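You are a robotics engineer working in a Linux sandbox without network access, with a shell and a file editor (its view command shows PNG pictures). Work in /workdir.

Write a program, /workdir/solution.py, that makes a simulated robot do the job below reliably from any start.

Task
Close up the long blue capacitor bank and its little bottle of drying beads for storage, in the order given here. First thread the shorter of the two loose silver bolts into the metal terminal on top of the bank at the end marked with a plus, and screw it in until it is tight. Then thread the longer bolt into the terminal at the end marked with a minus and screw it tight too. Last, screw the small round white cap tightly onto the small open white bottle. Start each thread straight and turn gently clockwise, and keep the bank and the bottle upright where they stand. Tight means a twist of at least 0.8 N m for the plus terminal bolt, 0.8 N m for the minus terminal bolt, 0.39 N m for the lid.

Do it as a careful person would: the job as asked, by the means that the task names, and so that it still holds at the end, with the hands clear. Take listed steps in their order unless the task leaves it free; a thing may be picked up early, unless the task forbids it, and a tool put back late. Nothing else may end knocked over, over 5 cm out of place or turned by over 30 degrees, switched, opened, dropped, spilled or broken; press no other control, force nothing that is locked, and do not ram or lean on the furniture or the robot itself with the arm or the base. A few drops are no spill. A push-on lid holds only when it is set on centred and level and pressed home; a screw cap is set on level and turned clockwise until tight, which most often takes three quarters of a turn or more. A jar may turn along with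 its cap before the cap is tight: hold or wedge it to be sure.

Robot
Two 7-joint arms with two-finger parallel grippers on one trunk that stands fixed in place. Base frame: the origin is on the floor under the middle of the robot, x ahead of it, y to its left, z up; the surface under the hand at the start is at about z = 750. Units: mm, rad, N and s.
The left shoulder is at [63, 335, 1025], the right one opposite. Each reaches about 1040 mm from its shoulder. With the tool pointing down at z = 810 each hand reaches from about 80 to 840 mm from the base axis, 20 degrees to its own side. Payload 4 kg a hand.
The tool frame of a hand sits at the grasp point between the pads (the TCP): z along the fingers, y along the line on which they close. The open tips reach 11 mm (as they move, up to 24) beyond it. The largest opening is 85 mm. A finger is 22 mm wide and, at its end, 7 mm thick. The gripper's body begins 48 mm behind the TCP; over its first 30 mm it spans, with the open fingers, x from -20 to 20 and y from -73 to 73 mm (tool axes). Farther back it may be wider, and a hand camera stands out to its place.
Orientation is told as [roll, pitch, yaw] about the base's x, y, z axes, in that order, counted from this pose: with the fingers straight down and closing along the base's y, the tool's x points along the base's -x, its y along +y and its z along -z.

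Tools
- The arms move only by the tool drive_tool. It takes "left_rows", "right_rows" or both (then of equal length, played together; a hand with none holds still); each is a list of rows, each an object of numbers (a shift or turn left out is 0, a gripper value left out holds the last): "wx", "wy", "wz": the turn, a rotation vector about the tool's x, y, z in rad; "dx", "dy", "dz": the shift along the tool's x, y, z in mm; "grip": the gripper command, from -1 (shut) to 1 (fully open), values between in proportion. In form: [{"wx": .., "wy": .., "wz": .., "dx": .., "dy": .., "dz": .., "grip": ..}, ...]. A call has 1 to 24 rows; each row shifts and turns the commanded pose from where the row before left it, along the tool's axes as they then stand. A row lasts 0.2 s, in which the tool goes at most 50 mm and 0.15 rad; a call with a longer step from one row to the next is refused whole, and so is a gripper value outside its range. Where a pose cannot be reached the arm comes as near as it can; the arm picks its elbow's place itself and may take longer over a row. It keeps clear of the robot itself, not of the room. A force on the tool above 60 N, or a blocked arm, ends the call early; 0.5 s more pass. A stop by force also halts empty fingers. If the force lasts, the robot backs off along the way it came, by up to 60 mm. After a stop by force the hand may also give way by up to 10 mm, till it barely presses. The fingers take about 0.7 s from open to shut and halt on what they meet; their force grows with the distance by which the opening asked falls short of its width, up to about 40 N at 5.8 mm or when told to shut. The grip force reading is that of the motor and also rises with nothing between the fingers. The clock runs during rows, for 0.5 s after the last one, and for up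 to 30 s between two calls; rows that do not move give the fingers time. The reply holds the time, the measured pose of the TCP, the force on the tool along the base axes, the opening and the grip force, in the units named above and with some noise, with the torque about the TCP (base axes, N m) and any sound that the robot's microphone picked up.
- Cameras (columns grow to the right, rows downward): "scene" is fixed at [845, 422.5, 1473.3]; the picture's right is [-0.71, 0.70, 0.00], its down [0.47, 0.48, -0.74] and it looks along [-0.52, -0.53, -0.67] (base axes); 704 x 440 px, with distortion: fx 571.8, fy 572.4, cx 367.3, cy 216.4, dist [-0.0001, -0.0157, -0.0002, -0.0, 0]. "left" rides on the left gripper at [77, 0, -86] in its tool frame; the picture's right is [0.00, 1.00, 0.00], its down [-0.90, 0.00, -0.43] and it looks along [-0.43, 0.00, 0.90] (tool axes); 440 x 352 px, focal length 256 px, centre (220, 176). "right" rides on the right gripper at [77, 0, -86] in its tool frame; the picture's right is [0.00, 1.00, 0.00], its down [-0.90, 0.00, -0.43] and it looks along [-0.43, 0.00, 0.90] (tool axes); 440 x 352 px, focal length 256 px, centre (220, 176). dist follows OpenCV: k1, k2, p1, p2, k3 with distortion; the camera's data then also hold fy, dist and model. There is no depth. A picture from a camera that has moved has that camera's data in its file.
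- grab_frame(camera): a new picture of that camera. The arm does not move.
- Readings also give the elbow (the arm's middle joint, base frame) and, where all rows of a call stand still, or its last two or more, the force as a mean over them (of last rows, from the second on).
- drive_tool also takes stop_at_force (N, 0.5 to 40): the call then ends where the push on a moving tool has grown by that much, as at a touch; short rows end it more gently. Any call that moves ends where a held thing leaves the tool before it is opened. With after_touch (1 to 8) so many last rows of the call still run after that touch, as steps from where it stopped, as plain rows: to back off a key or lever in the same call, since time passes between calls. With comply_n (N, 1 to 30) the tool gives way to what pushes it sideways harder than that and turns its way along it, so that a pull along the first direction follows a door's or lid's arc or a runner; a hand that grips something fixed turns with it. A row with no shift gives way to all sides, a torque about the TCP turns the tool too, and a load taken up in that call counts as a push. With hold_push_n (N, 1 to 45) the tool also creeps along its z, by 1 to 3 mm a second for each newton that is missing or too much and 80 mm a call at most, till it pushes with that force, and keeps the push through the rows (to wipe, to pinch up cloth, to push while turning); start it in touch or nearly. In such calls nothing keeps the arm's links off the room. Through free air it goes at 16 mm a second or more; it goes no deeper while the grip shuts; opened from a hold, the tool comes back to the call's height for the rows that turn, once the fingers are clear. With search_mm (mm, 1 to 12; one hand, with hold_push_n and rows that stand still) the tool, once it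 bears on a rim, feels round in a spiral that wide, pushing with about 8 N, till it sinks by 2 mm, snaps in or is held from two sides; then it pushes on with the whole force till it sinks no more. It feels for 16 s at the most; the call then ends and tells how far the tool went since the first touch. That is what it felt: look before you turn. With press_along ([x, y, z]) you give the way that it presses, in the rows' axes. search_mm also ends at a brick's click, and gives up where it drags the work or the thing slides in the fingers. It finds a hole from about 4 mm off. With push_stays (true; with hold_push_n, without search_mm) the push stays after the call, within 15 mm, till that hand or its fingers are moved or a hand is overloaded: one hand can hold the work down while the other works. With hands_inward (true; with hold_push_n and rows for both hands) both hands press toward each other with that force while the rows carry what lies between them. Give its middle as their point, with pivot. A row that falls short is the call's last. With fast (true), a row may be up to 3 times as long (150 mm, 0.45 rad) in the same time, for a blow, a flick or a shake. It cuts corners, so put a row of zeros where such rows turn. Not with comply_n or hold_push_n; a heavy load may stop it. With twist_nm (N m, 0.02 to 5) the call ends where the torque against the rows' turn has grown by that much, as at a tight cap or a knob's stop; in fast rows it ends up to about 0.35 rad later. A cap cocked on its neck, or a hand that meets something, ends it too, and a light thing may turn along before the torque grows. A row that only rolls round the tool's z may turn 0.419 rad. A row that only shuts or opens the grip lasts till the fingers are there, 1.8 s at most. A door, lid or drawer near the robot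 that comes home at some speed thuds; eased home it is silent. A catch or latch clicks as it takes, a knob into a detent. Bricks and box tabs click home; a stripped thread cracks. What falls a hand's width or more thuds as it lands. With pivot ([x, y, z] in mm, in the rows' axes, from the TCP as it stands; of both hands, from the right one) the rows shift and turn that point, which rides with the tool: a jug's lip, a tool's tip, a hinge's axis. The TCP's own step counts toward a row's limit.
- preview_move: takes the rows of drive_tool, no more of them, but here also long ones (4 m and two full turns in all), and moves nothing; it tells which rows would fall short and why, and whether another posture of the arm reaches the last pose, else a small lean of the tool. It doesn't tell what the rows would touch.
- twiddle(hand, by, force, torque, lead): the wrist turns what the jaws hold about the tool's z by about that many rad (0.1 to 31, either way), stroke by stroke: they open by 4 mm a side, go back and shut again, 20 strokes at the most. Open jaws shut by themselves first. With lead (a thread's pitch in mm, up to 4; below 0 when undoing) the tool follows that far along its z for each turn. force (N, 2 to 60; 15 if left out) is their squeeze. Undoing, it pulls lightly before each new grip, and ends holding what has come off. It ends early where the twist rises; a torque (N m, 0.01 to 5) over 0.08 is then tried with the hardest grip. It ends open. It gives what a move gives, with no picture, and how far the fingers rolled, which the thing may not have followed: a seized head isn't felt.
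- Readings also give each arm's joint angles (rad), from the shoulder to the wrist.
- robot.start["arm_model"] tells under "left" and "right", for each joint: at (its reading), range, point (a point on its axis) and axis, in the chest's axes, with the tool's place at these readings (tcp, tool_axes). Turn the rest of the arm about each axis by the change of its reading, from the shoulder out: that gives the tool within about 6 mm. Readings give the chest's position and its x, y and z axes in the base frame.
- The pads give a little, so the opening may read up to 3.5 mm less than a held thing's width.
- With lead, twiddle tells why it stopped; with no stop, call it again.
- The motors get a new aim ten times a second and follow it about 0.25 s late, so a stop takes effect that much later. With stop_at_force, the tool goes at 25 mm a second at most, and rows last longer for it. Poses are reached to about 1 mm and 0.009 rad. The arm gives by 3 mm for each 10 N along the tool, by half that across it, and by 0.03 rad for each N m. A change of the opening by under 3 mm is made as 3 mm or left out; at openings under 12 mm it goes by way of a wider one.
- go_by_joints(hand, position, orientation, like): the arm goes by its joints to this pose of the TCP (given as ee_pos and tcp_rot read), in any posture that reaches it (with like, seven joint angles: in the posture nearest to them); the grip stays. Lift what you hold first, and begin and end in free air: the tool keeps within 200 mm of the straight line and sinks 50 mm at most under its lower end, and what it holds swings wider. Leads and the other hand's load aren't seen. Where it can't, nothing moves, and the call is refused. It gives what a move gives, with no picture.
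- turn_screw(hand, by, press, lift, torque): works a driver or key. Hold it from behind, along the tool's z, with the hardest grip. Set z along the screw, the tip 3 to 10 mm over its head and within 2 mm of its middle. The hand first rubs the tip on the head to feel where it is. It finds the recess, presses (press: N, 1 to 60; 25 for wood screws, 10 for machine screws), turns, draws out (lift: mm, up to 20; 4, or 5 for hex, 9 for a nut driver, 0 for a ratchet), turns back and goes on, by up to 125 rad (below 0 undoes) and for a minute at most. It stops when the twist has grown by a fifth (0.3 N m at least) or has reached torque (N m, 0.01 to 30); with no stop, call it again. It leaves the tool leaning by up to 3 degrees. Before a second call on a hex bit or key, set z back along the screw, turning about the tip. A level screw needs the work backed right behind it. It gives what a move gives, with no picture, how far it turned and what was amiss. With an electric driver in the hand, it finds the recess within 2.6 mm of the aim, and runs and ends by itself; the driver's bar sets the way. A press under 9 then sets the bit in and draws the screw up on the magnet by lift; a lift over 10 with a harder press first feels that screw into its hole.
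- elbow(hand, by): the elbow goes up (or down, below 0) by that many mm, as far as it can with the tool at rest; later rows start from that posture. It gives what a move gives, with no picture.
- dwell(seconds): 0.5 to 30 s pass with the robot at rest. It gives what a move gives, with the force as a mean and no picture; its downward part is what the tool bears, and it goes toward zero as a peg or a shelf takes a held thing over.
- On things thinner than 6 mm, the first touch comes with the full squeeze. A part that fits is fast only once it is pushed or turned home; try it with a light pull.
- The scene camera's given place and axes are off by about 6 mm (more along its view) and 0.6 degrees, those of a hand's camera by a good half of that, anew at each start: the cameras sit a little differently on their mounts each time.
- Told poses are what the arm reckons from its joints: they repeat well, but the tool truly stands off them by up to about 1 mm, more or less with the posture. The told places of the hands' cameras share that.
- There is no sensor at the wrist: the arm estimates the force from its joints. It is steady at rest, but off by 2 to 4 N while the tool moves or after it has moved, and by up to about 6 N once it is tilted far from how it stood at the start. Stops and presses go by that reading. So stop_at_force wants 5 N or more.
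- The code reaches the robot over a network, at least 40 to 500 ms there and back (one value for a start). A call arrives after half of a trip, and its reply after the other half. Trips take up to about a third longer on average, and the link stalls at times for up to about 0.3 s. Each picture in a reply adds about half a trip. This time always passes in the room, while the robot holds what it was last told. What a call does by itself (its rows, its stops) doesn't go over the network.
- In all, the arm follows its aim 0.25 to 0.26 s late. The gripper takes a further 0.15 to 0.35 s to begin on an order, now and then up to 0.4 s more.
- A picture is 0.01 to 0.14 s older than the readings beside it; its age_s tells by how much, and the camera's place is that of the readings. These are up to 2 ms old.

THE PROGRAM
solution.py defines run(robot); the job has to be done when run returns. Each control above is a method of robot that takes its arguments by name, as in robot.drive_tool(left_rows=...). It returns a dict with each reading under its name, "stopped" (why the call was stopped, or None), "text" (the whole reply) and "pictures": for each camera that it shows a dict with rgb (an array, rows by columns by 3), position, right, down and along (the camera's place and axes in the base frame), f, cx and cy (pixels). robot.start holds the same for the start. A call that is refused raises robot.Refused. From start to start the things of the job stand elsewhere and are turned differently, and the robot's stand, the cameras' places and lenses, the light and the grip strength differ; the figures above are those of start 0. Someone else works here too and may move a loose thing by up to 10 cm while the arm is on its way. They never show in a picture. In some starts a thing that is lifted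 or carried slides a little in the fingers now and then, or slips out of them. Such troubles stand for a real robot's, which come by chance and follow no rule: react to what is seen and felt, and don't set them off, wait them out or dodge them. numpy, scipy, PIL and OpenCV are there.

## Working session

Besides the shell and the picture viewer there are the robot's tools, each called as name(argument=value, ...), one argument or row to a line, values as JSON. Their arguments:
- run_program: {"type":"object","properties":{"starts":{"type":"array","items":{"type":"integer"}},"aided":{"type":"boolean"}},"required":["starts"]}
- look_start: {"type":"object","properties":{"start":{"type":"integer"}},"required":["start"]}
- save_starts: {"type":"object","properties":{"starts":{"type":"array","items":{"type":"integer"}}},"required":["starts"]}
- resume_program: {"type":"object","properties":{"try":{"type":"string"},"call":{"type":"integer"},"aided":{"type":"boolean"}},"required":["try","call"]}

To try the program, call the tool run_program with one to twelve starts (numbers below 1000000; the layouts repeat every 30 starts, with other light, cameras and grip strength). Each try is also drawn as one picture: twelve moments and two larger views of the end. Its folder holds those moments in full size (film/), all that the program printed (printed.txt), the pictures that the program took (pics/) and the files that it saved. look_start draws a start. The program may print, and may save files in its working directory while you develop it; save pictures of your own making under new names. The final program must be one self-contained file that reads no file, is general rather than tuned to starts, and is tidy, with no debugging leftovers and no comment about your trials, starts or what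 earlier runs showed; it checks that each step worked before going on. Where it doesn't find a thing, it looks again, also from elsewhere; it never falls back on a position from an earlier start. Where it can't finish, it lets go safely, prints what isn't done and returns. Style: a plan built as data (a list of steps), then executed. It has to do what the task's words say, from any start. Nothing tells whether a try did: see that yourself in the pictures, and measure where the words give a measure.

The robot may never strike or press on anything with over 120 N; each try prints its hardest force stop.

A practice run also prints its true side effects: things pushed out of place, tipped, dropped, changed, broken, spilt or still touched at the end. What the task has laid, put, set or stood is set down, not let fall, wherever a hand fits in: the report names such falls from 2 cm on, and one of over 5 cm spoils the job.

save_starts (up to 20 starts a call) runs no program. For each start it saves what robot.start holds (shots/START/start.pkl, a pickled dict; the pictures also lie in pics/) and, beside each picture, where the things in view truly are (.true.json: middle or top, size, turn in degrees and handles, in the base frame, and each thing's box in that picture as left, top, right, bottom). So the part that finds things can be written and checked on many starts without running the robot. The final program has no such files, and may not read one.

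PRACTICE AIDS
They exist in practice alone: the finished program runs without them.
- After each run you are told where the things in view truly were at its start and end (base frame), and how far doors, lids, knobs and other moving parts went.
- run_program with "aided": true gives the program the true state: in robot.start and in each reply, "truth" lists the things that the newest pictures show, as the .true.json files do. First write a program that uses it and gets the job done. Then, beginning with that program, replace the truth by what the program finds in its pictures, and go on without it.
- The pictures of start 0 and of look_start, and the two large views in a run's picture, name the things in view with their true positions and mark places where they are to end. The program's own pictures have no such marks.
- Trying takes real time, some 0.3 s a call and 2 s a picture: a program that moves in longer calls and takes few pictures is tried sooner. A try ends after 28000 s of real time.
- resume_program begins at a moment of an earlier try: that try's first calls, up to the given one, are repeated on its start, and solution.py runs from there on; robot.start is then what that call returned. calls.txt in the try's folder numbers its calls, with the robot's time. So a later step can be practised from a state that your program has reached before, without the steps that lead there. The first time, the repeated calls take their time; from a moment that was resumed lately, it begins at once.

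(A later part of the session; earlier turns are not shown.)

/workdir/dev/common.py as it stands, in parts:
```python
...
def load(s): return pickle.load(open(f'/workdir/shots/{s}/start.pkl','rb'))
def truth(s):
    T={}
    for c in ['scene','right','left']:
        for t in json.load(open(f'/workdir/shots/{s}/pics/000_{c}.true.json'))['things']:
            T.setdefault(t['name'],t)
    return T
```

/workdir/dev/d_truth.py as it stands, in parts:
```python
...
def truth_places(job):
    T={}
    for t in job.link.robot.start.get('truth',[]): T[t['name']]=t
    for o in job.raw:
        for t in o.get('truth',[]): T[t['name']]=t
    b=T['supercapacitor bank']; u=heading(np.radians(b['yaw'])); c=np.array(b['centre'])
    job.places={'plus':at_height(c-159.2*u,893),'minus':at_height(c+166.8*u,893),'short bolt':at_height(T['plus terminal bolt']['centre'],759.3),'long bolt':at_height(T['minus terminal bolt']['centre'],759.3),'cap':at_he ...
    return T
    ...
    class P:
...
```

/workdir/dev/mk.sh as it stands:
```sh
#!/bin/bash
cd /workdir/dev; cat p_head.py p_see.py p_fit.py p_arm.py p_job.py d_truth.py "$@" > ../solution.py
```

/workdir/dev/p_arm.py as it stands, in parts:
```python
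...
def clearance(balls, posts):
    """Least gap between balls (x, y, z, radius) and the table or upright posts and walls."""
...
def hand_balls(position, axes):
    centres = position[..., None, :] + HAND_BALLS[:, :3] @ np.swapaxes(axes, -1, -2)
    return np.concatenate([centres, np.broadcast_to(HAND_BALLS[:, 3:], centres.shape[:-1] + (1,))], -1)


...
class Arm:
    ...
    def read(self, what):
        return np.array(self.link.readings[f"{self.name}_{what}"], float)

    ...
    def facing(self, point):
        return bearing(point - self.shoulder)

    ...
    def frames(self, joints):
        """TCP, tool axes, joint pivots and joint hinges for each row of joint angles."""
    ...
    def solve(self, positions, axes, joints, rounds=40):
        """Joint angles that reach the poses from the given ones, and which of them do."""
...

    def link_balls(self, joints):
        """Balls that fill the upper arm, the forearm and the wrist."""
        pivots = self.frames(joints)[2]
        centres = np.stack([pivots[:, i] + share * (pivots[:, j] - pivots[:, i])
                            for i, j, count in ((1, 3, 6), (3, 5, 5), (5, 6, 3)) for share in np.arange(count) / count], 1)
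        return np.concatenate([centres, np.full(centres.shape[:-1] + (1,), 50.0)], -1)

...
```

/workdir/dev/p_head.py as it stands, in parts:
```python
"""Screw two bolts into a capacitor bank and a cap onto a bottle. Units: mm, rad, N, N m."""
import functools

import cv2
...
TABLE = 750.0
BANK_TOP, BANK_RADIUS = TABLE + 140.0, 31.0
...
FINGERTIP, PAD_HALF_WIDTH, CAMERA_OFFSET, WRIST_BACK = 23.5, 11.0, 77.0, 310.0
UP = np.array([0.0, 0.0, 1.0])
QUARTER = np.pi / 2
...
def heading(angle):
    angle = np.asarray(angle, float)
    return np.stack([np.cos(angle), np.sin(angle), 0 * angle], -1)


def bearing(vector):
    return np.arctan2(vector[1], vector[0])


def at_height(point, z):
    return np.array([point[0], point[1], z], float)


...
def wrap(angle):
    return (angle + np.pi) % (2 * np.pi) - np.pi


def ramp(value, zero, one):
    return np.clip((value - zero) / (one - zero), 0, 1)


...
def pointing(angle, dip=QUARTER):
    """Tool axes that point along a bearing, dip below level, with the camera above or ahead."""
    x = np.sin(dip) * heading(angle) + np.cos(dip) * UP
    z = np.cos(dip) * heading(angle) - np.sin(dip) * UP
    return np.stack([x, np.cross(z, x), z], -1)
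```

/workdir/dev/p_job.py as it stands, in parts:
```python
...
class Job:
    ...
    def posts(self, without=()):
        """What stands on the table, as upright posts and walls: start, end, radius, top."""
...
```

resume_program(
  try="runs/018_start6",
  call=44,
  aided=true,
)

```text
start 6: the program crashed; ended at 104 s after 19 calls; force stops 0; side effects: plus bolt is still touched; picture: runs/021_start6/film.png
truly, at the start (base frame, mm): supercapacitor bank middle [590.0, -131.0, 821.0], turned -111.0 degrees; silica gel bottle middle [373.0, 249.0, 782.0], turned 65.0 degrees; plus terminal bolt middle [380.0, -180.0, 776.0], turned 90.0 degrees; lid middle [370.0, 120.0, 756.0], turned 90.0 degrees; steel parts dish middle [650.0, 345.0, 771.0], turned 90.0 degrees; insulating tape middle [620.0, 150.0, 759.0], turned 90.0 degrees; plus terminal nut middle [380.0, -180.0, 765.0], turned to 90.0 degrees (shut 0.0, open 7862.0); plus terminal washer middle [380.0, -180.0, 758.0], slid to -0.2 (shut 0.0, open 27.0); minus terminal bolt middle [380.0, -20.0, 784.0], turned 90.0 degrees; round battery middle [715.0, 241.0, 757.0], turned 78.0 degrees; nine-volt battery middle [718.0, 165.0, 774.0], turned 75.0 degrees; minus terminal nut middle [380.0, -20.0, 765.0], turned to 90.0 degrees (shut 0.0, open 12470.0); minus terminal washer middle [380.0, -20.0, 758.0], slid to -0.2 (shut 0.0, open 43.0); round battery middle [750.0, 241.0, 757.0], turned 98.0 degrees; pen pot middle [595.0, 570.0, 799.0], turned 90.0 degrees; nine-volt battery middle [730.0, 115.0, 774.0], turned 100.0 degrees
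truly, at the end (base frame, mm): supercapacitor bank middle [591.0, -130.0, 821.0], turned -111.0 degrees; silica gel bottle middle [373.0, 249.0, 782.0], turned 65.0 degrees; plus terminal bolt middle [649.0, 18.0, 918.0], turned -11.0 degrees; plus terminal nut middle [649.0, 18.0, 907.0], turned to 90.0 degrees (shut 0.0, open 7862.0); plus spring washer middle [649.0, 18.0, 903.0], slid to 0.3 (shut 0.0, open 28.0); plus terminal washer middle [649.0, 18.0, 901.0], slid to -0.2 (shut 0.0, open 27.0); nine-volt battery middle [730.0, 115.0, 774.0], turned 100.0 degrees; insulating tape middle [620.0, 150.0, 759.0], turned 90.0 degrees; nine-volt battery middle [718.0, 165.0, 774.0], turned 75.0 degrees; round battery middle [715.0, 241.0, 757.0], turned 78.0 degrees; test lamp middle [850.0, 150.0, 771.0], turned 82.0 degrees; round battery middle [750.0, 241.0, 757.0], turned 98.0 degrees; minus terminal bolt middle [380.0, -20.0, 784.0], turned 90.0 degrees; minus terminal nut middle [380.0, -20.0, 765.0], turned to 90.0 degrees (shut 0.0, open 12470.0); minus terminal washer middle [380.0, -20.0, 758.0], slid to -0.2 (shut 0.0, open 43.0); lid middle [370.0, 120.0, 756.0], turned 90.0 degrees
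truly, parts that move: plus terminal nut turns from 0 (shut) to 7862 (open) degrees: 90 at the start, 90 to 90 on the way, 90 at the end; plus terminal washer slides from 0 (shut) to 27 (open) mm: -0.2 at the start, -0.2 to -0.2 on the way, -0.2 at the end; minus terminal nut turns from 0 (shut) to 12470 (open) degrees: 90 at the start, 90 to 90 on the way, 90 at the end; minus terminal washer slides from 0 (shut) to 43 (open) mm: -0.2 at the start, -0.2 to -0.2 on the way, -0.2 at the end; plus spring washer slides from 0 (shut) to 28 (open) mm: 0.3 at the start, 0.3 to 0.3 on the way, 0.3 at the end
off 3.2
touch [649.0, 19.6, 963.9] yaw [0.11, 0.0, -59.19] F [-1.0, -1.5, 1.0] T [0.22, -0.32, -0.02] 13.3 stopped in row 11 (r []
turned [648.6, 19.8, 963.7] yaw [-0.46, -0.11, 120.49] F [0.3, -0.8, 6.8] T [0.08, -0.09, 0.02] 12.8  []
      truth plus terminal bolt [650.0, 19.0, 919.0] -12.0 0 None
pulled [649.2, 20.0, 972.2] yaw [-0.29, 0.0, 120.78] F [-0.1, -0.5, -1.2] T [0.17, -0.27, 0.01] 12.8  []
      truth supercapacitor bank [591.0, -130.0, 821.0] -111.0 0 None
      truth plus terminal bolt [650.0, 19.0, 927.0] -11.0 0 None
off 2.4
touch [648.2, 18.4, 963.9] yaw [0.0, -0.17, -59.01] F [-1.4, -3.3, 1.1] T [0.1, -0.13, -0.09] 12.8 stopped in row 11 (r []
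turned [647.9, 18.7, 963.2] yaw [-0.17, 0.17, 121.12] F [-0.9, -3.8, 4.8] T [0.2, -0.18, 0.06] 12.8  []
      truth plus terminal bolt [649.0, 18.0, 918.0] -11.0 0 None
pulled [648.1, 18.8, 963.2] yaw [0.29, 0.23, 121.07] F [-1.1, -3.2, -9.7] T [0.24, -0.26, 0.05] 12.8  []
      truth supercapacitor bank [591.0, -130.0, 821.0] -111.0 0 None
      truth plus terminal bolt [649.0, 18.0, 918.0] -11.0 0 None
Traceback (most recent call last):
  File "solution.py", line 531, in run
    arm.move(at_height(p,972))
    ~~~~~~~~^^^^^^^^^^^^^^^^^^
  File "solution.py", line 386, in move
    raise Setback(f"the {self.name} hand met something on its way")
<run_path>.Setback: the right hand met something on its way
```

```bash
cd /workdir/dev && cat common.py && python - <<'EOF'
import pickle,numpy as np,json,glob
s=pickle.load(open('../shots/0/start.pkl','rb'))
print(s['arm_model']['left']['range'])
print(np.round(s['arm_model']['left']['point']))
print(s.keys())
print(glob.glob('../shots/0/**/*',recursive=True))
print(open(glob.glob('../shots/0/**/*scene*.true.json',recursive=True)[0]).read()[:1500])
EOF
```

```text
import pickle, json, glob, numpy as np, cv2
def load(s): return pickle.load(open(f'/workdir/shots/{s}/start.pkl','rb'))
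def truth(s):
    T={}
    for c in ['scene','right','left']:
        for t in json.load(open(f'/workdir/shots/{s}/pics/000_{c}.true.json'))['things']:
            T.setdefault(t['name'],t)
    return T
[[-3.05433, 3.05433], [-2.19911, 2.19911], [-3.05433, 3.05433], [0.03491, 2.53073], [-3.05433, 3.05433], [-2.04204, 2.04204], [-3.05433, 3.05433]]
[[  60.  330. -128.]
 [  63.  335.    0.]
 [  75.  334.  210.]
 [  81.  323.  420.]
 [ 254.  210.  445.]
 [ 343.  154.  458.]
 [ 343.  154.  290.]]
dict_keys(['stopped', 'text', 't', 'left_ee_pos', 'left_tcp_rot', 'left_contact_force', 'left_wrist_torque', 'left_opening', 'left_grasp_force', 'left_joint angles', 'left_elbow', 'right_ee_pos', 'right_tcp_rot', 'right_contact_force', 'right_wrist_torque', 'right_opening', 'right_grasp_force', 'right_joint angles', 'right_elbow', 'chest position', 'chest axes', 'pictures', 'arm_model'])
['../shots/0/start.pkl', '../shots/0/pics', '../shots/0/pics/000_scene.png', '../shots/0/pics/000_left.json', '../shots/0/pics/000_left.png', '../shots/0/pics/000_scene.json', '../shots/0/pics/000_scene.true.json', '../shots/0/pics/000_right.true.json', '../shots/0/pics/000_right.png', '../shots/0/pics/000_left.true.json', '../shots/0/pics/000_right.json']
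{"time_s": 0.0, "things": [{"name": "supercapacitor bank", "centre": [569.0, -50.0, 821.0], "size": [374.0, 62.0, 143.0], "yaw": 104.0, "tilt": 0, "foot_top_z": [750.0, 893.0], "box": [162, 221, 386, 402]}, {"name": "silica gel bottle", "centre": [533.0, 185.0, 782.0], "size": [41.0, 28.0, 64.0], "yaw": 148.0, "tilt": 0, "foot_top_z": [750.0, 814.0], "box": [388, 392, 420, 432]}, {"name": "plus terminal bolt", "centre": [380.0, -130.0, 776.0], "size": [18.0, 18.0, 52.0], "yaw": 90.0, "tilt": 0, "foot_top_z": [750.0, 802.0], "box": [327, 225, 337, 243]}, {"name": "plus terminal nut", "centre": [380.0, -130.0, 765.0], "handles": [[380.0, -130.0, 765.0]], "moves": "turns", "axis": [0.0, 0.0, 1.0], "pivot": [380.0, -130.0, 758.0], "now": 90.0, "shut_open": [0.0, 7862.0], "box": [329, 239, 337, 247]}, {"name": "plus terminal washer", "centre": [380.0, -130.0, 758.0], "moves": "slides", "axis": [0.0, 0.0, 1.0], "now": -0.2, "shut_open": [0.0, 27.0], "box": [325, 240, 341, 251]}, {"name": "minus terminal bolt", "centre": [380.0, 30.0, 784.0], "size": [18.0, 18.0, 68.0], "yaw": 90.0, "tilt": 0, "foot_top_z": [750.0, 818.0], "box": [394, 267, 405, 293]}, {"name": "minus terminal nut", "centre": [380.0, 30.0, 765.0], "handles": [[380.0, 30.0, 765.0]], "moves": "turns", "axis": [0.0, 0.0, 1.0], "pivot": [380.0, 30.0, 758.0], "now": 90.0, "shut_open": [0.0, 12470.0], "box": [394, 289, 403, 297]}, {"name": "minus terminal washer", "centre": [380.0, 30.0, 758.0], "moves": "slides", "axis":
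```

```bash
cd /workdir/dev && cat > p_plan.py <<'EOF'

Hold = collections.namedtuple("Hold", "dip past low swing")
Stance = collections.namedtuple("Stance", "merit holder turner angle joints turner_angle turner_dip")
WASHER_HOLD = Hold(dip=np.radians(10), past=6.0, low=BANK_TOP + 1, swing=0.5)
BOTTLE_HOLD = Hold(dip=np.radians(15), past=10.0, low=TABLE + 12, swing=0.0)


def side_pose(point, angle, hold, back=0.0, lift=0.0):
    """Pose of a nearly level hand whose lowest pad corner lies a little past the axis at point."""
    axes = pointing(angle, hold.dip)
    corner = at_height(point, hold.low + lift) + (hold.past - back) * heading(angle)
    return corner - axes @ [-PAD_HALF_WIDTH, 0, FINGERTIP], axes


def gap_between(balls, others):
    offsets = balls[:, :, None, :3] - others[:, None, :, :3]
    return (np.linalg.norm(offsets, axis=-1) - balls[:, :, None, 3] - others[:, None, :, 3]).min((1, 2))


def stances(arms, posts, point, hold, height, turnings, liking=np.ones_like):
    """Ways for one hand to hold from the side while the other turns from above, best first.

    turnings lists for the upper hand its first and last bearing, counted from the holder's, and its dip.
    """
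    found, bearings, tries = [], np.arange(36) * np.pi / 18, 12
    angles = np.repeat(bearings, tries)
    scatter = np.random.default_rng(0).uniform(-1, 1, (len(angles), 7)) * [0.6, 0.3, 1.2, 0.2, 2.5, 1.5, 2.5]
    for holder, turner in (arms, arms[::-1]):
        poses = [side_pose(point, angles, hold, BACK_OFF, SWING_HEIGHT - hold.low), side_pose(point, angles, hold, BACK_OFF),
                 side_pose(point, angles, hold), side_pose(point, angles - hold.swing, hold)]
        joints, reached = holder.follow(poses, scatter)
        links = [holder.link_balls(posture) for posture in joints]
        hands = [hand_balls(*pose)[:, 2:] for pose in poses]
        merits = [reached, np.min([clearance(balls, posts) for balls in hands], 0) / 12,
                  np.min([clearance(balls, posts) for balls in links], 0) / 50, holder.slack(joints) / 0.4,
                  ramp(holder.frames(joints[2])[2][:, 3, 2], TABLE + 150, TABLE + 450)]
        for first, last, dip in turnings:
            sweep = [(np.tile(at_height(point, height), (len(bearings), 1)), pointing(bearings + offset, dip))
                     for offset in ((first + last) / 2, first, last)]
            upper_joints, upper_reached = turner.follow(sweep, np.zeros((len(bearings), 7)))
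            upper = np.repeat(turner.link_balls(upper_joints[0]), tries, 0)
            whole = np.concatenate([upper, np.repeat(hand_balls(*sweep[0]), tries, 0)], 1)
            between = np.min([gap_between(links[2], whole), gap_between(links[3], whole), gap_between(hands[2], upper)], 0)
            off_centre = np.max([abs(wrap(bearings + offset - turner.facing(point))) for offset in (first, last)], 0)
            ease = np.repeat(upper_reached * ramp(off_centre, 3.0, 2.0) * (0.6 if dip < QUARTER else 1.0), tries)
            parts = np.clip(merits + [ease, between / 70], 0, 1)
            merit = parts.prod(0) * liking(angles)
            for best in merit.reshape(-1, tries).argmax(1) + tries * np.arange(len(bearings)):
                found.append(Stance(merit[best], holder, turner, angles[best], joints[0][best], angles[best] + first, dip))
                found[-1].joints.flags.writeable; PARTS[id(found[-1])] = parts[:, best]
    return sorted((stance for stance in found if stance.merit > 0.02), key=lambda stance: -stance.merit)
PARTS = {}
EOF
python - <<'EOF'
import re
s=open('p_head.py').read()
s=s.replace("import functools\n","import collections\nimport functools\n")
s=s.replace("UP = np.array","BACK_OFF, SWING_HEIGHT = 70.0, TABLE + 310.0\nUP = np.array")
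open('p_head.py','w').write(s)
s=open('p_arm.py').read()
s=s.replace('''    def link_balls(self, joints):
        """Balls that fill the upper arm, the forearm and the wrist."""
        pivots = self.frames(joints)[2]
        centres = np.stack([pivots[:, i] + share * (pivots[:, j] - pivots[:, i])
                            for i, j, count in ((1, 3, 6), (3, 5, 5), (5, 6, 3)) for share in np.arange(count) / count], 1)
''','''    def follow(self, poses, scatter):
        """Joint angles along a series of poses, sought from a raised elbow, and which series are reached."""
        position, axes = poses[0]
        joints = scatter + [0, 0.6, 0, 1.6, 0, 0.6, 0]
        joints[:, 0] -= self.facing((position - WRIST_BACK * axes[..., 2]).T, self.shoulder[:, None])
        series, reached = [], True
        for pose in poses:
            joints, there = self.solve(*pose, joints)
            reached = reached & there & (abs(joints - series[-1]).max(1) < 1.5 if series else True)
            series.append(joints)
        return series, reached

    def slack(self, series):
        return np.min([np.minimum(joints - self.limits[0], self.limits[1] - joints).min(1) for joints in series], 0)

    def link_balls(self, joints):
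        """Balls that fill the upper arm, the forearm and the wrist."""
        pivots = self.frames(joints)[2]
        centres = np.stack([pivots[:, i] + share * (pivots[:, j] - pivots[:, i])
                            for i, j, count in ((1, 3, 6), (3, 5, 5), (5, 6, 3)) for share in np.arange(count) / count][2:], 1)
''')
s=s.replace("joints[:, 0] -= self.facing((position - WRIST_BACK * axes[..., 2]).T, self.shoulder[:, None])","joints[:, 0] -= self.facing(position - WRIST_BACK * axes[..., 2])")
open('p_arm.py','w').write(s)
s=open('p_head.py').read()
s=s.replace("np.arctan2(vector[1], vector[0])","np.arctan2(vector[..., 1], vector[..., 0])")
open('p_head.py','w').write(s)
EOF
cat > lib.py <<'EOF'
import sys; sys.path.insert(0,'/workdir/dev')
from common import *
for _f in 'p_head p_see p_fit p_arm p_plan p_job d_truth'.split(): exec(compile(open(f'/workdir/dev/{_f}.py').read(),_f+'.py','exec'))
class Fake:
    def __init__(s,n): s.start=load(n); s.start['truth']=list(truth(n).values())
def fakejob(n):
    job=Job(Fake(n)); job.raw=[]; job.T=truth_places(job); return job
EOF
cat > t2.py <<'EOF'
from lib import *
import time
TRUNK=[(np.array([20.,0,0]),)*2+(45,2000)]+[(np.array([60.,y,0]),)*2+(50,1080) for y in(330,-330)]
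for n in range(30):
    try: job=fakejob(n)
    except KeyError as e: print(n,'missing',e); continue
    t0=time.time()
    for name,bolt in (('plus','short bolt'),('minus','long bolt'),('bottle',None)):
        p=job.places[name]
        if bolt:
            job.mounted[bolt]=name
            S=stances(job.arms,job.posts([bolt])+TRUNK,p,WASHER_HOLD,935,[(s*QUARTER,s*QUARTER-0.5,d) for s in(1,-1) for d in(QUARTER,QUARTER-0.1)])
        else: S=stances(job.arms,job.posts(['bottle','cap'])+TRUNK,p,BOTTLE_HOLD,840,[(0.78,-0.78,QUARTER)])
        if not S: print(n,name,p[:2].round(),'NONE'); continue
        s=S[0]; print(n,name,p[:2].round(),len(S),sum(x.merit>0.5 for x in S),'%.2f'%s.merit,s.holder.name,round(np.degrees(wrap(s.angle))),round(np.degrees(s.turner_dip)),s.joints.round(1),PARTS[id(s)].round(1) if s.merit<0.9 else '')
print(time.time()-t0)
EOF
python t2.py
```

```text
0 plus [ 608. -204.] 17 0 0.32 left 20 90 [ 1.3  1.2  0.2  0.6 -1.9 -1.6  1.4] [1.  1.  0.5 1.  0.7 1.  1. ]
0 minus [529. 112.] 42 0 0.32 left -90 90 [-0.7  0.8 -0.6  1.6 -1.   1.4  2.2] [1.  1.  0.3 1.  1.  1.  1. ]
0 bottle [533. 185.] 7 0 0.16 right -10 90 [ 1.1  0.9 -0.6  1.2  1.7  1.7 -2.1] [1.  0.9 0.4 0.8 0.7 1.  1. ]
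1 plus [ 465. -211.] 23 0 0.37 right 100 90 [-1.1  1.1 -1.2  1.4 -0.4  1.5  1.9] [1.  1.  0.5 1.  0.7 1.  1. ]
1 minus [448. 115.] 17 0 0.33 left -100 90 [-0.9  0.9 -1.   1.7 -0.6  1.3  2.1] [1.  1.  0.4 1.  0.9 1.  1. ]
1 bottle [455. 327.] 4 0 0.28 right 60 90 [ 0.6  0.5 -0.5  2.  -0.2 -0.6  0.4] [1.  0.9 0.4 1.  0.8 1.  1. ]
2 plus [575. 115.] 37 0 0.32 left -60 90 [-0.1  0.5  0.4  2.2  1.5 -1.5 -0.5] [1.  1.  0.4 0.8 1.  1.  1. ]
2 minus [ 496. -201.] 27 0 0.38 right 100 90 [-1.   1.1 -1.1  1.3 -0.4  1.5  1.8] [1.  1.  0.5 1.  0.7 1.  1. ]
2 bottle [547. 227.] 7 0 0.30 right 30 90 [ 1.   0.5 -0.3  1.9 -0.9 -0.9  0.7] [1.  0.9 0.4 1.  0.9 1.  1. ]
3 plus [ 613. -273.] 23 0 0.35 left 0 90 [ 1.   1.1 -0.7  1.1 -1.1 -1.6  1.2] [1.  1.  0.5 1.  0.8 1.  1. ]
3 minus [692.  43.] 19 0 0.37 right 10 90 [ 0.6  0.6 -0.3  2.  -0.9 -1.1  0.6] [1.  1.  0.4 1.  1.  1.  1. ]
3 bottle [504. 385.] 9 0 0.24 right 70 90 [ 0.8  0.6 -0.1  1.7  0.7 -0.5 -0.5] [1.  0.9 0.3 1.  0.8 1.  1. ]
4 plus [603.  30.] 50 0 0.38 left -60 90 [-0.9  1.1 -1.4  2.1  1.1 -0.2  0.1] [1.  1.  0.5 1.  0.9 1.  1. ]
4 minus [ 486. -275.] 16 0 0.23 left -10 90 [ 1.2  0.8 -0.5  1.5  1.8  1.5 -2.2] [1.  1.  0.3 0.7 1.  1.  1. ]
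4 bottle [299. 257.] NONE
5 plus [513.  31.] 24 0 0.33 left -100 90 [-0.7  1.  -0.9  1.5 -0.7  1.2  2. ] [1.  1.  0.4 1.  0.8 1.  1. ]
5 minus [ 391. -272.] 14 0 0.31 right 100 90 [-1.3  1.1 -1.3  1.5 -0.3  1.6  1.8] [1.  1.  0.5 0.8 0.7 1.  1. ]
5 bottle [259. 183.] 2 0 0.06 left 10 90 [ 2.5  0.3  0.2  2.3  0.7  1.7 -2.7] [1.  0.9 0.6 0.3 0.5 1.  1. ]
6 plus [647.  18.] 55 0 0.43 left -60 90 [-0.8  1.2 -1.5  2.   1.1 -0.1  0.2] [1.  1.  0.5 1.  0.8 1.  1. ]
6 minus [ 530. -287.] 13 0 0.28 left -10 90 [ 1.1  0.9 -0.5  1.4  1.9  1.5 -2.1] [1.  1.  0.3 0.9 0.9 1.  1. ]
6 bottle [373. 249.] 8 0 0.20 right 80 90 [ 0.7  0.4  0.1  2.2  0.9 -0.9 -0.5] [1.  0.9 0.5 0.8 0.9 0.6 1. ]
7 plus [ 672. -155.] 11 0 0.32 left -60 90 [ 0.4  0.6  0.1  1.8  0.9 -0.9 -0.6] [1.  0.9 0.3 1.  1.  1.  1. ]
7 minus [ 347. -178.] 30 0 0.20 left -100 90 [ 0.   0.6 -0.4  2.   1.6 -1.1 -0.6] [1.  0.6 0.4 1.  1.  1.  1. ]
7 bottle [303. 324.] NONE
8 plus [574.  58.] 62 0 0.33 left -60 90 [-1.1  1.1 -1.5  2.2  1.1 -0.1  0.2] [1.  1.  0.5 0.8 0.8 1.  1. ]
8 minus [ 653. -258.] 13 0 0.19 left 0 90 [ 1.   1.1 -0.7  1.1 -1.1 -1.5  1.2] [1.  0.6 0.5 1.  0.7 1.  1. ]
8 bottle [513. 392.] 7 0 0.23 right 70 90 [ 0.8  0.6 -0.1  1.6  0.7 -0.5 -0.5] [1.  0.9 0.3 1.  0.8 1.  1. ]
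9 plus [ 523. -286.] 5 0 0.16 left -10 90 [ 1.1  0.9 -0.6  1.4  1.9  1.5 -2.1] [1.  0.6 0.4 0.9 0.9 1.  1. ]
9 minus [506.  40.] 26 0 0.33 left -100 90 [-0.7  1.  -0.9  1.5 -0.7  1.2  2. ] [1.  1.  0.4 1.  0.8 1.  1. ]
9 bottle [489. 160.] 7 0 0.26 right 30 90 [ 0.8  0.4 -0.6  2.2 -1.  -1.1  0.6] [1.  0.9 0.5 0.7 0.8 1.  1. ]
10 plus [ 649. -306.] 6 0 0.13 left 0 90 [ 1.1  1.1 -0.7  0.8 -1.1 -1.5  1.3] [1.  0.4 0.6 1.  0.6 1.  1. ]
10 minus [506. -13.] 29 0 0.32 left -80 90 [ 0.1  0.5  0.3  2.1  1.6 -1.6 -0.6] [1.  1.  0.4 0.9 1.  1.  1. ]
10 bottle [457. 418.] 5 0 0.23 right 70 90 [ 0.8  0.6 -0.3  1.7  0.3 -0.5 -0. ] [1.  0.9 0.3 1.  0.8 1.  1. ]
11 plus [ 700. -277.] 2 0 0.03 left 0 90 [ 1.   1.1 -0.7  0.9 -1.1 -1.4  1.3] [1.  0.1 0.5 1.  0.6 1.  1. ]
11 minus [508. -13.] 32 0 0.32 left -100 90 [-0.6  1.  -1.   1.5 -0.7  1.1  2. ] [1.  1.  0.4 1.  0.8 1.  1. ]
11 bottle [433. 247.] 9 0 0.27 right 70 90 [ 0.5  0.4 -0.3  2.2  0.6 -0.7 -0.3] [1.  0.9 0.5 0.9 0.9 0.8 1. ]
12 plus [ 612. -158.] 13 0 0.21 left 20 90 [ 1.3  1.   0.2  0.9 -1.9 -1.5  1.2] [1.  0.6 0.4 1.  0.8 1.  1. ]
12 minus [440. 118.] 22 0 0.32 left -100 90 [-0.9  0.9 -1.   1.7 -0.6  1.3  2.1] [1.  1.  0.4 1.  0.9 1.  1. ]
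12 bottle [464. 424.] 4 0 0.21 right 60 90 [ 0.8  0.7 -0.4  1.7 -0.4 -0.5  0.5] [1.  0.9 0.3 1.  0.7 1.  1. ]
13 plus [ 342. -177.] 32 0 0.21 left -100 90 [ 0.   0.5 -0.4  2.1  1.6 -1.1 -0.6] [1.  0.6 0.4 1.  1.  1.  1. ]
13 minus [ 668. -183.] 9 0 0.32 left -70 90 [ 0.5  0.7  0.3  1.6 -2.   1.1  2.3] [1.  1.  0.3 1.  1.  1.  1. ]
13 bottle [306.  13.] 4 0 0.18 left 30 90 [ 2.3  0.9  1.1  1.6  0.5  1.5 -1.9] [1.  0.9 0.4 1.  0.6 1.  1. ]
14 plus [506. -15.] 25 0 0.33 left -80 90 [ 0.1  0.5  0.3  2.1  1.6 -1.6 -0.6] [1.  1.  0.4 0.9 1.  1.  1. ]
14 minus [ 395. -322.] 6 0 0.17 left -20 90 [ 1.2  0.9 -0.9  1.5  2.   1.7 -2.1] [1.  0.8 0.4 0.6 0.9 1.  1. ]
14 bottle [396. 302.] 5 0 0.30 right 70 90 [ 0.5  0.5 -0.5  2.1  0.2 -0.7  0.1] [1.  0.9 0.4 1.  0.8 0.9 1. ]
15 plus [509.  28.] 26 0 0.33 left -100 90 [-0.7  1.  -0.9  1.5 -0.7  1.2  2. ] [1.  1.  0.4 1.  0.8 1.  1. ]
15 minus [ 610. -282.] 12 0 0.20 left 0 90 [ 1.1  1.1 -0.7  1.  -1.1 -1.6  1.2] [1.  0.6 0.5 1.  0.7 1.  1. ]
15 bottle [338. 441.] 4 0 0.26 right 80 90 [ 0.9  0.6 -0.2  1.8  0.5 -0.5 -0.2] [1.  0.9 0.4 1.  0.8 1.  1. ]
16 missing 'plus terminal bolt'
17 plus [572. -36.] 54 0 0.32 left -90 90 [-0.3  0.8 -0.5  1.6 -1.2  1.2  2.2] [1.  1.  0.3 1.  1.  1.  1. ]
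17 minus [ 656. -351.] 5 0 0.15 left -10 90 [ 1.2  1.  -0.1  0.9 -1.5 -1.1  1.2] [1.  0.5 0.4 1.  0.7 1.  1. ]
17 bottle [381. 154.] 6 0 0.07 right 80 90 [ 0.2  0.3 -0.3  2.3  1.2 -1.  -0.5] [1.  0.9 0.6 0.5 0.9 0.3 1. ]
18 plus [658. 104.] 25 0 0.33 right 10 90 [ 0.9  0.6 -0.2  1.9 -1.1 -1.1  0.6] [1.  0.9 0.3 1.  1.  1.  1. ]
18 minus [ 568. -209.] 27 0 0.32 left -10 90 [ 1.2  0.7 -0.1  1.7 -1.3 -1.2  0.8] [1.  1.  0.3 1.  1.  1.  1. ]
18 bottle [371. 342.] 8 0 0.28 right 80 90 [ 0.8  0.5 -0.2  2.   0.7 -0.7 -0.4] [1.  0.9 0.4 1.  0.9 0.9 1. ]
19 missing 'plus terminal bolt'
20 plus [596.  18.] 54 0 0.33 left -60 90 [-0.9  1.  -1.4  2.1  1.  -0.3  0.1] [1.  1.  0.4 0.9 0.9 1.  1. ]
20 minus [ 551. -305.] 13 0 0.23 left -10 90 [ 1.3  0.9 -0.1  1.3 -1.5 -1.2  1. ] [1.  0.7 0.3 1.  1.  1.  1. ]
20 bottle [377. 322.] 6 0 0.27 right 70 90 [ 0.5  0.5 -0.7  2.1  0.  -0.6  0.3] [1.  0.9 0.4 1.  0.8 1.  1. ]
21 plus [ 615. -232.] 13 0 0.19 left 0 90 [ 1.   1.  -0.7  1.3 -1.1 -1.6  1.1] [1.  0.6 0.4 1.  0.8 1.  1. ]
21 minus [493.  71.] 28 0 0.33 left -100 90 [-0.8  1.  -0.9  1.5 -0.7  1.3  2. ] [1.  1.  0.4 1.  0.9 1.  1. ]
21 bottle [379. 286.] 6 0 0.25 right 80 90 [ 0.6  0.4 -0.2  2.1  0.9 -0.8 -0.4] [1.  0.9 0.5 1.  0.9 0.7 1. ]
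22 plus [416.  27.] 11 0 0.33 left -110 90 [-0.8  1.1 -1.2  1.6 -0.4  1.2  1.9] [1.  1.  0.5 1.  0.7 1.  1. ]
22 minus [ 387. -298.] 6 0 0.22 right 100 84 [-1.3  1.2 -1.3  1.5 -0.2  1.6  1.8] [1.  1.  0.6 1.  0.6 0.6 1. ]
22 bottle [399. 238.] 6 0 0.20 right 60 90 [ 0.5  0.4 -0.6  2.3 -0.1 -0.8  0.3] [1.  0.9 0.5 0.6 0.8 0.9 1. ]
23 plus [ 567. -295.] 17 0 0.18 left 0 90 [ 1.1  1.1 -0.7  1.  -1.2 -1.6  1.2] [1.  0.6 0.4 1.  0.7 1.  1. ]
23 minus [533.  29.] 40 0 0.32 left -90 90 [-0.5  0.7 -0.5  1.7 -1.1  1.3  2.3] [1.  1.  0.3 1.  1.  1.  1. ]
23 bottle [400. 419.] 4 0 0.25 right 80 90 [ 0.8  0.6 -0.2  1.7  0.8 -0.6 -0.5] [1.  0.9 0.3 1.  0.8 1.  1. ]
24 plus [ 580. -357.] 21 0 0.33 left -10 90 [ 1.2  1.  -0.4  1.   1.9  1.3 -1.9] [1.  1.  0.4 1.  0.8 1.  1. ]
24 minus [686. -48.] 32 0 0.39 left -60 90 [-0.6  1.1 -1.3  1.8  1.  -0.2  0.2] [1.  1.  0.5 1.  0.8 1.  1. ]
24 bottle [495. 333.] 9 0 0.28 right 70 90 [ 0.7  0.5 -0.1  1.8  0.7 -0.6 -0.4] [1.  0.9 0.4 1.  0.9 1.  1. ]
25 plus [480.   7.] 23 0 0.34 left -80 90 [ 0.1  0.5  0.3  2.1  1.6 -1.6 -0.5] [1.  1.  0.4 0.9 1.  1.  1. ]
25 minus [ 474. -319.] 7 0 0.09 left -20 90 [ 1.2  0.8 -0.4  1.5  1.9  1.4 -2.2] [1.  0.6 0.3 0.5 1.  1.  1. ]
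25 bottle [309. 406.] 5 0 0.30 right 80 90 [ 0.9  0.5 -0.3  1.9  0.4 -0.6 -0.1] [1.  0.9 0.4 1.  0.9 1.  1. ]
26 plus [ 542. -259.] 8 0 0.18 left -10 90 [ 1.3  0.8 -0.1  1.5 -1.4 -1.2  0.9] [1.  0.6 0.3 1.  1.  1.  1. ]
26 minus [480.  61.] 22 0 0.32 left -100 90 [-0.8  0.9 -1.   1.6 -0.7  1.2  2. ] [1.  1.  0.4 1.  0.9 1.  1. ]
26 bottle [348. 341.] 6 0 0.30 right 80 90 [ 0.8  0.5 -0.2  2.   0.7 -0.7 -0.3] [1.  0.9 0.4 1.  0.9 0.9 1. ]
27 missing 'plus terminal bolt'
28 plus [ 625. -274.] 13 0 0.19 left 0 90 [ 1.   1.1 -0.7  1.  -1.1 -1.6  1.2] [1.  0.6 0.5 1.  0.7 1.  1. ]
28 minus [535.  39.] 41 0 0.32 left -90 90 [-0.5  0.8 -0.5  1.7 -1.1  1.3  2.3] [1.  1.  0.3 1.  1.  1.  1. ]
28 bottle [348. 330.] 6 0 0.30 right 80 90 [ 0.8  0.4 -0.2  2.1  0.7 -0.7 -0.3] [1.  0.9 0.5 1.  0.9 0.8 1. ]
29 plus [467. -34.] 16 0 0.33 left -110 90 [-0.6  1.2 -1.2  1.4 -0.4  1.1  1.8] [1.  1.  0.6 1.  0.6 1.  1. ]
29 minus [ 541. -352.] 4 0 0.06 left -10 90 [ 1.2  1.  -0.4  1.1  1.8  1.4 -2. ] [1.  0.6 0.1 1.  0.8 1.  1. ]
29 bottle [306. 142.] 1 0 0.13 right -10 90 [-0.8 -1.2 -1.7  1.4  0.1  1.2 -1.5] [1.  0.9 0.6 1.  0.2 1.  1. ]
2.801872968673706
```

```bash
cd /workdir/dev && python - <<'EOF'
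s=open('p_plan.py').read()
s=s.replace("BOTTLE_HOLD = Hold(dip=np.radians(15), past=10.0, low=TABLE + 12, swing=0.0)","BOTTLE_HOLD = Hold(dip=np.radians(10), past=10.0, low=TABLE + 21, swing=0.0)")
s=s.replace("for first, last, dip in turnings:","for first, last, dip, favour in turnings:").replace("(0.6 if dip < QUARTER else 1.0)","favour")
s=s.replace("hands], 0) / 12,","hands], 0) / 8,")
open('p_plan.py','w').write(s)
s=open('p_arm.py').read()
s=s.replace("/ count][2:], 1)","/ count][3:], 1)")
open('p_arm.py','w').write(s)
EOF
cat > t2.py <<'EOF'
from lib import *
import time
TRUNK=[(np.array([20.,0,0]),)*2+(45,2000)]+[(np.array([60.,y,0]),)*2+(50,1025) for y in(330,-330)]
def one(n):
    try: job=fakejob(n)
    except KeyError as e: return f'{n} missing'
    out=[]
    for name,bolt in (('plus','short bolt'),('minus','long bolt'),('bottle',None)):
        p=job.places[name]
        if bolt:
            job.mounted[bolt]=name
            S=stances(job.arms,job.posts([bolt])+TRUNK,p,WASHER_HOLD,935,[(s*QUARTER,s*QUARTER-0.5,d,f) for s in(1,-1) for d,f in((QUARTER,1),(QUARTER-0.1,.5))])
        else:
            bt=np.radians(job.T['silica gel bottle']['yaw'])
            lik=lambda a: 0.03+0.97*ramp(abs(wrap(2*(bt-a+0.7))/2),1.05,0.8)
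            S=stances(job.arms,job.posts(['bottle','cap'])+TRUNK,p,BOTTLE_HOLD,840,[(c+0.78,c-0.78,QUARTER,1-0.2*abs(c)) for c in (0,.78,-.78,1.5,-1.5)],lik)
        if not S: out.append(f'{n} {name} {p[:2].round()} NONE'); continue
        s=S[0]; out.append(' '.join(map(str,(n,name,p[:2].round(),len(S),sum(x.merit>0.3 for x in S),'%.2f'%s.merit,s.holder.name,round(np.degrees(wrap(s.angle))),round(np.degrees(s.turner_angle-s.angle)),round(np.degrees(s.turner_dip)),s.joints.round(1),PARTS[id(s)].round(1) if s.merit<0.6 else ''))))
    return '\n'.join(out)
import multiprocessing as mp
with mp.Pool(2) as P: R=P.map(one,range(30))
import re
for r in R:
    for l in r.split('\n'):
        if 'NONE' in l or l.count('[')>2: print(l)
print(R[0],R[6],R[5],sep='\n')
EOF
OMP_NUM_THREADS=1 python t2.py
```

```text
0 bottle [533. 185.] 18 0 0.17 right -10 45 90 [ 1.2  0.9 -0.5  1.2  1.7  1.8 -2.1] [1.  1.  0.4 0.7 0.6 1.  1. ]
1 bottle [455. 327.] 10 1 0.31 right 60 45 90 [ 0.7  0.6 -0.4  2.  -0.1 -0.8  0.3] [1.  1.  0.4 1.  0.8 1.  1. ]
2 bottle [547. 227.] 3 0 0.03 right -20 45 90 [ 1.3  1.2 -0.5  0.5  1.8  1.8 -1.8] [1.  1.  0.4 0.5 0.3 1.  1. ]
3 bottle [504. 385.] 32 1 0.31 right 70 45 90 [ 0.8  0.7 -0.   1.7  0.6 -0.7 -0.4] [1.  1.  0.4 1.  0.8 1.  1. ]
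4 bottle [299. 257.] 23 0 0.27 right 100 0 90 [ 0.6  0.5 -0.   2.1  1.3 -1.2 -0.6] [1.  1.  0.4 1.  0.8 0.8 1. ]
5 minus [ 391. -272.] 14 5 0.57 right 100 -90 90 [-1.3  1.1 -1.3  1.5 -0.3  1.6  1.8] [1.  1.  1.  0.8 0.7 1.  1. ]
5 bottle [259. 183.] 4 0 0.09 left -100 131 90 [-1.2  0.6 -0.6  2.1  2.5 -1.6 -0.6] [1.  1.  0.4 0.8 0.7 0.5 1. ]
6 bottle [373. 249.] 38 0 0.28 right 100 0 90 [ 0.6  0.6  0.1  1.9  1.4 -1.3 -0.7] [1.  1.  0.4 1.  0.8 0.8 1. ]
7 bottle [303. 324.] NONE
8 bottle [513. 392.] 32 1 0.30 right 70 45 90 [ 0.9  0.7  0.   1.7  0.6 -0.7 -0.4] [1.  1.  0.4 1.  0.7 1.  1. ]
9 plus [ 523. -286.] 7 2 0.50 left -10 90 90 [ 1.1  0.9 -0.6  1.4  1.9  1.5 -2.1] [1.  0.8 0.7 0.9 0.9 1.  1. ]
9 bottle [489. 160.] 18 0 0.16 left -80 131 90 [-1.1  0.8 -0.9  1.9  2.2 -1.2 -0.9] [1.  1.  0.4 1.  0.6 0.7 1. ]
10 plus [ 649. -306.] 8 2 0.36 left 0 90 90 [ 1.1  1.1 -0.7  0.8 -1.1 -1.5  1.3] [1.  0.6 1.  1.  0.6 1.  1. ]
10 bottle [457. 418.] 27 1 0.30 right 70 45 90 [ 0.8  0.7 -0.3  1.7  0.3 -0.6 -0. ] [1.  1.  0.4 1.  0.7 1.  1. ]
11 plus [ 700. -277.] 3 0 0.04 left 0 90 90 [ 1.   1.1 -0.7  0.9 -1.1 -1.4  1.3] [1.  0.1 0.5 1.  0.6 1.  1. ]
11 bottle [433. 247.] 38 0 0.29 right 80 0 90 [ 0.7  0.5  0.2  2.1  1.  -1.1 -0.5] [1.  1.  0.4 1.  0.8 0.8 1. ]
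12 bottle [464. 424.] 21 0 0.29 right 60 45 90 [ 0.9  0.7 -0.4  1.7 -0.2 -0.7  0.4] [1.  1.  0.4 1.  0.7 1.  1. ]
13 bottle [306.  13.] 7 0 0.23 left 30 45 90 [ 2.2  0.9  0.9  1.6  0.6  1.6 -2.1] [1.  1.  0.4 1.  0.6 1.  1. ]
14 minus [ 395. -322.] 6 0 0.26 left -20 90 90 [ 1.2  0.9 -0.9  1.5  2.   1.7 -2.1] [1.  1.  0.4 0.6 0.9 1.  1. ]
14 bottle [396. 302.] 1 0 0.02 right 20 45 90 [-2.2 -1.   2.   1.7 -1.  -1.9  1. ] [1.  1.  0.4 0.3 0.5 1.  1. ]
15 bottle [338. 441.] 4 0 0.11 right 70 45 90 [ 0.7  0.8 -0.8  1.8 -0.3 -0.8  0.7] [1.  1.  0.4 1.  0.6 1.  1. ]
17 minus [ 656. -351.] 7 2 0.51 left -10 90 90 [ 1.2  1.  -0.1  0.9 -1.5 -1.1  1.2] [1.  0.7 1.  1.  0.7 1.  1. ]
17 bottle [381. 154.] 30 0 0.24 right 100 -41 90 [ 0.4  0.5  0.2  2.   1.6 -1.5 -0.6] [1.  1.  0.4 1.  0.8 0.7 1. ]
18 bottle [371. 342.] 33 0 0.29 right 70 45 90 [ 0.5  0.6 -0.7  2.1  0.  -0.8  0.4] [1.  1.  0.4 1.  0.7 1.  1. ]
20 bottle [377. 322.] 21 0 0.28 right 70 45 90 [ 0.5  0.6 -0.6  2.1  0.1 -0.8  0.3] [1.  1.  0.4 1.  0.8 1.  1. ]
21 bottle [379. 286.] 20 0 0.27 right 80 0 90 [ 0.7  0.5 -0.1  2.2  0.8 -1.  -0.3] [1.  1.  0.4 0.9 0.8 0.8 1. ]
22 minus [ 387. -298.] 6 1 0.31 right 100 -90 84 [-1.3  1.2 -1.3  1.5 -0.2  1.6  1.8] [1.  1.  1.  1.  0.6 0.5 1. ]
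22 bottle [399. 238.] 12 0 0.15 right 130 -41 90 [ 0.3  1.  -0.4  0.9 -1.   1.6  1.9] [1.  1.  0.4 1.  0.5 0.7 1. ]
23 bottle [400. 419.] 11 0 0.27 right 60 45 90 [ 0.8  0.7 -0.7  1.8 -0.4 -0.9  0.7] [1.  1.  0.4 1.  0.7 1.  1. ]
24 bottle [495. 333.] 11 0 0.22 right 100 0 90 [ 0.6  0.8  0.2  1.3  1.4 -1.3 -1. ] [1.  1.  0.4 1.  0.6 0.8 1. ]
25 minus [ 474. -319.] 8 1 0.34 left -20 90 90 [ 1.2  0.8 -0.5  1.5  1.9  1.4 -2.2] [1.  0.8 0.8 0.5 1.  1.  1. ]
25 bottle [309. 406.] 4 0 0.05 right 100 0 90 [ 0.6  0.7 -0.4  1.7  1.3 -0.8 -0.6] [1.  1.  0.4 1.  0.7 0.8 1. ]
26 plus [ 542. -259.] 8 2 0.57 left -10 90 90 [ 1.1  0.8 -0.5  1.5  1.9  1.5 -2.2] [1.  0.8 1.  0.7 1.  1.  1. ]
26 bottle [348. 341.] NONE
28 bottle [348. 330.] 7 0 0.25 right 60 45 90 [ 0.7  0.6 -0.8  2.2 -0.5 -1.1  0.6] [1.  1.  0.4 0.9 0.7 1.  1. ]
29 minus [ 541. -352.] 5 0 0.09 left -10 90 90 [ 1.2  1.  -0.4  1.1  1.8  1.4 -2. ] [1.  0.8 0.1 1.  0.8 1.  1. ]
29 bottle [306. 142.] 15 0 0.18 right 100 -41 90 [ 0.4  0.4  0.2  2.2  1.5 -1.5 -0.5] [1.  1.  0.4 0.8 0.8 0.7 1. ]
0 plus [ 608. -204.] 18 8 0.83 left -10 90 90 [ 1.1  0.7 -0.1  1.6 -1.3 -1.2  0.8] 
0 minus [529. 112.] 45 10 0.99 left -90 90 90 [-0.7  0.8 -0.6  1.6 -1.   1.4  2.2] 
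0 bottle [533. 185.] 18 0 0.17 right -10 45 90 [ 1.2  0.9 -0.5  1.2  1.7  1.8 -2.1] [1.  1.  0.4 0.7 0.6 1.  1. ]
6 plus [647.  18.] 58 34 1.00 left -80 90 90 [-0.4  0.8 -0.4  1.5 -1.3  1.2  2.2] 
6 minus [ 530. -287.] 14 7 0.83 left -40 90 90 [ 0.9  0.6 -0.4  2.  -0.6 -1.   0.5] 
6 bottle [373. 249.] 38 0 0.28 right 100 0 90 [ 0.6  0.6  0.1  1.9  1.4 -1.3 -0.7] [1.  1.  0.4 1.  0.8 0.8 1. ]
5 plus [513.  31.] 27 6 1.00 left -90 90 90 [-0.6  0.8 -0.7  1.7  2.1 -1.2 -0.9] 
5 minus [ 391. -272.] 14 5 0.57 right 100 -90 90 [-1.3  1.1 -1.3  1.5 -0.3  1.6  1.8] [1.  1.  1.  0.8 0.7 1.  1. ]
5 bottle [259. 183.] 4 0 0.09 left -100 131 90 [-1.2  0.6 -0.6  2.1  2.5 -1.6 -0.6] [1.  1.  0.4 0.8 0.7 0.5 1. ]
```

```bash
cd /workdir/dev && sed -i 's/swing=0.5)/swing=0.26)/; s/np.arange(36) \* np.pi \/ 18, 12/np.arange(60) * np.pi \/ 30, 12/' p_plan.py && sed -i 's/s\*QUARTER-0.5,/s*QUARTER-0.26,/; s/0.03+0.97\*/0.4+0.6*/' t2.py && sed -i "s/if 'NONE' in l or l.count('\[')>2: print(l)/if 'NONE' in l or ('miss' not in l and float(l.split(']')[1].split()[2])<(0.2 if 'bottle' in l else 0.5)): print(l)/; /^print(R/d" t2.py && OMP_NUM_THREADS=1 python t2.py
```

```text
2 bottle [547. 227.] 46 0 0.13 right 36 45 90 [ 0.8  0.5 -0.4  2.1 -0.6 -1.   0.5] [1.  1.  0.4 1.  0.8 1.  1. ]
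5 bottle [259. 183.] 14 0 0.13 left -96 131 90 [-1.1  0.5 -0.4  2.2  2.5 -1.7 -0.5] [1.  1.  0.4 0.8 0.7 0.6 1. ]
7 bottle [303. 324.] 4 0 0.05 right 96 131 90 [ 0.9  0.5  0.2  2.   1.1 -1.1 -0.6] [1.  1.  0.4 1.  0.8 0.4 1. ]
14 bottle [396. 302.] 24 0 0.11 right 48 45 90 [ 0.9  0.6 -0.6  2.1 -0.7 -1.1  0.6] [1.  1.  0.4 0.9 0.8 1.  1. ]
22 minus [ 387. -298.] 21 2 0.38 right 96 -90 84 [-1.2  0.9 -0.8  1.6 -0.5  1.7  2.2] [1.  1.  1.  0.8 1.  0.5 1. ]
22 bottle [399. 238.] 48 0 0.17 right 126 -41 90 [ 0.4  0.9 -0.1  1.1  1.9 -1.6 -1.1] [1.  1.  0.4 1.  0.6 0.7 1. ]
25 bottle [309. 406.] 30 0 0.11 right 84 45 90 [ 0.5  0.7 -0.7  1.9  0.3 -0.6  0.2] [1.  1.  0.4 1.  0.7 1.  1. ]
26 bottle [348. 341.] 26 0 0.12 right 72 45 90 [ 0.7  0.5 -0.5  2.1  0.1 -0.8  0.2] [1.  1.  0.4 1.  0.8 1.  1. ]
```

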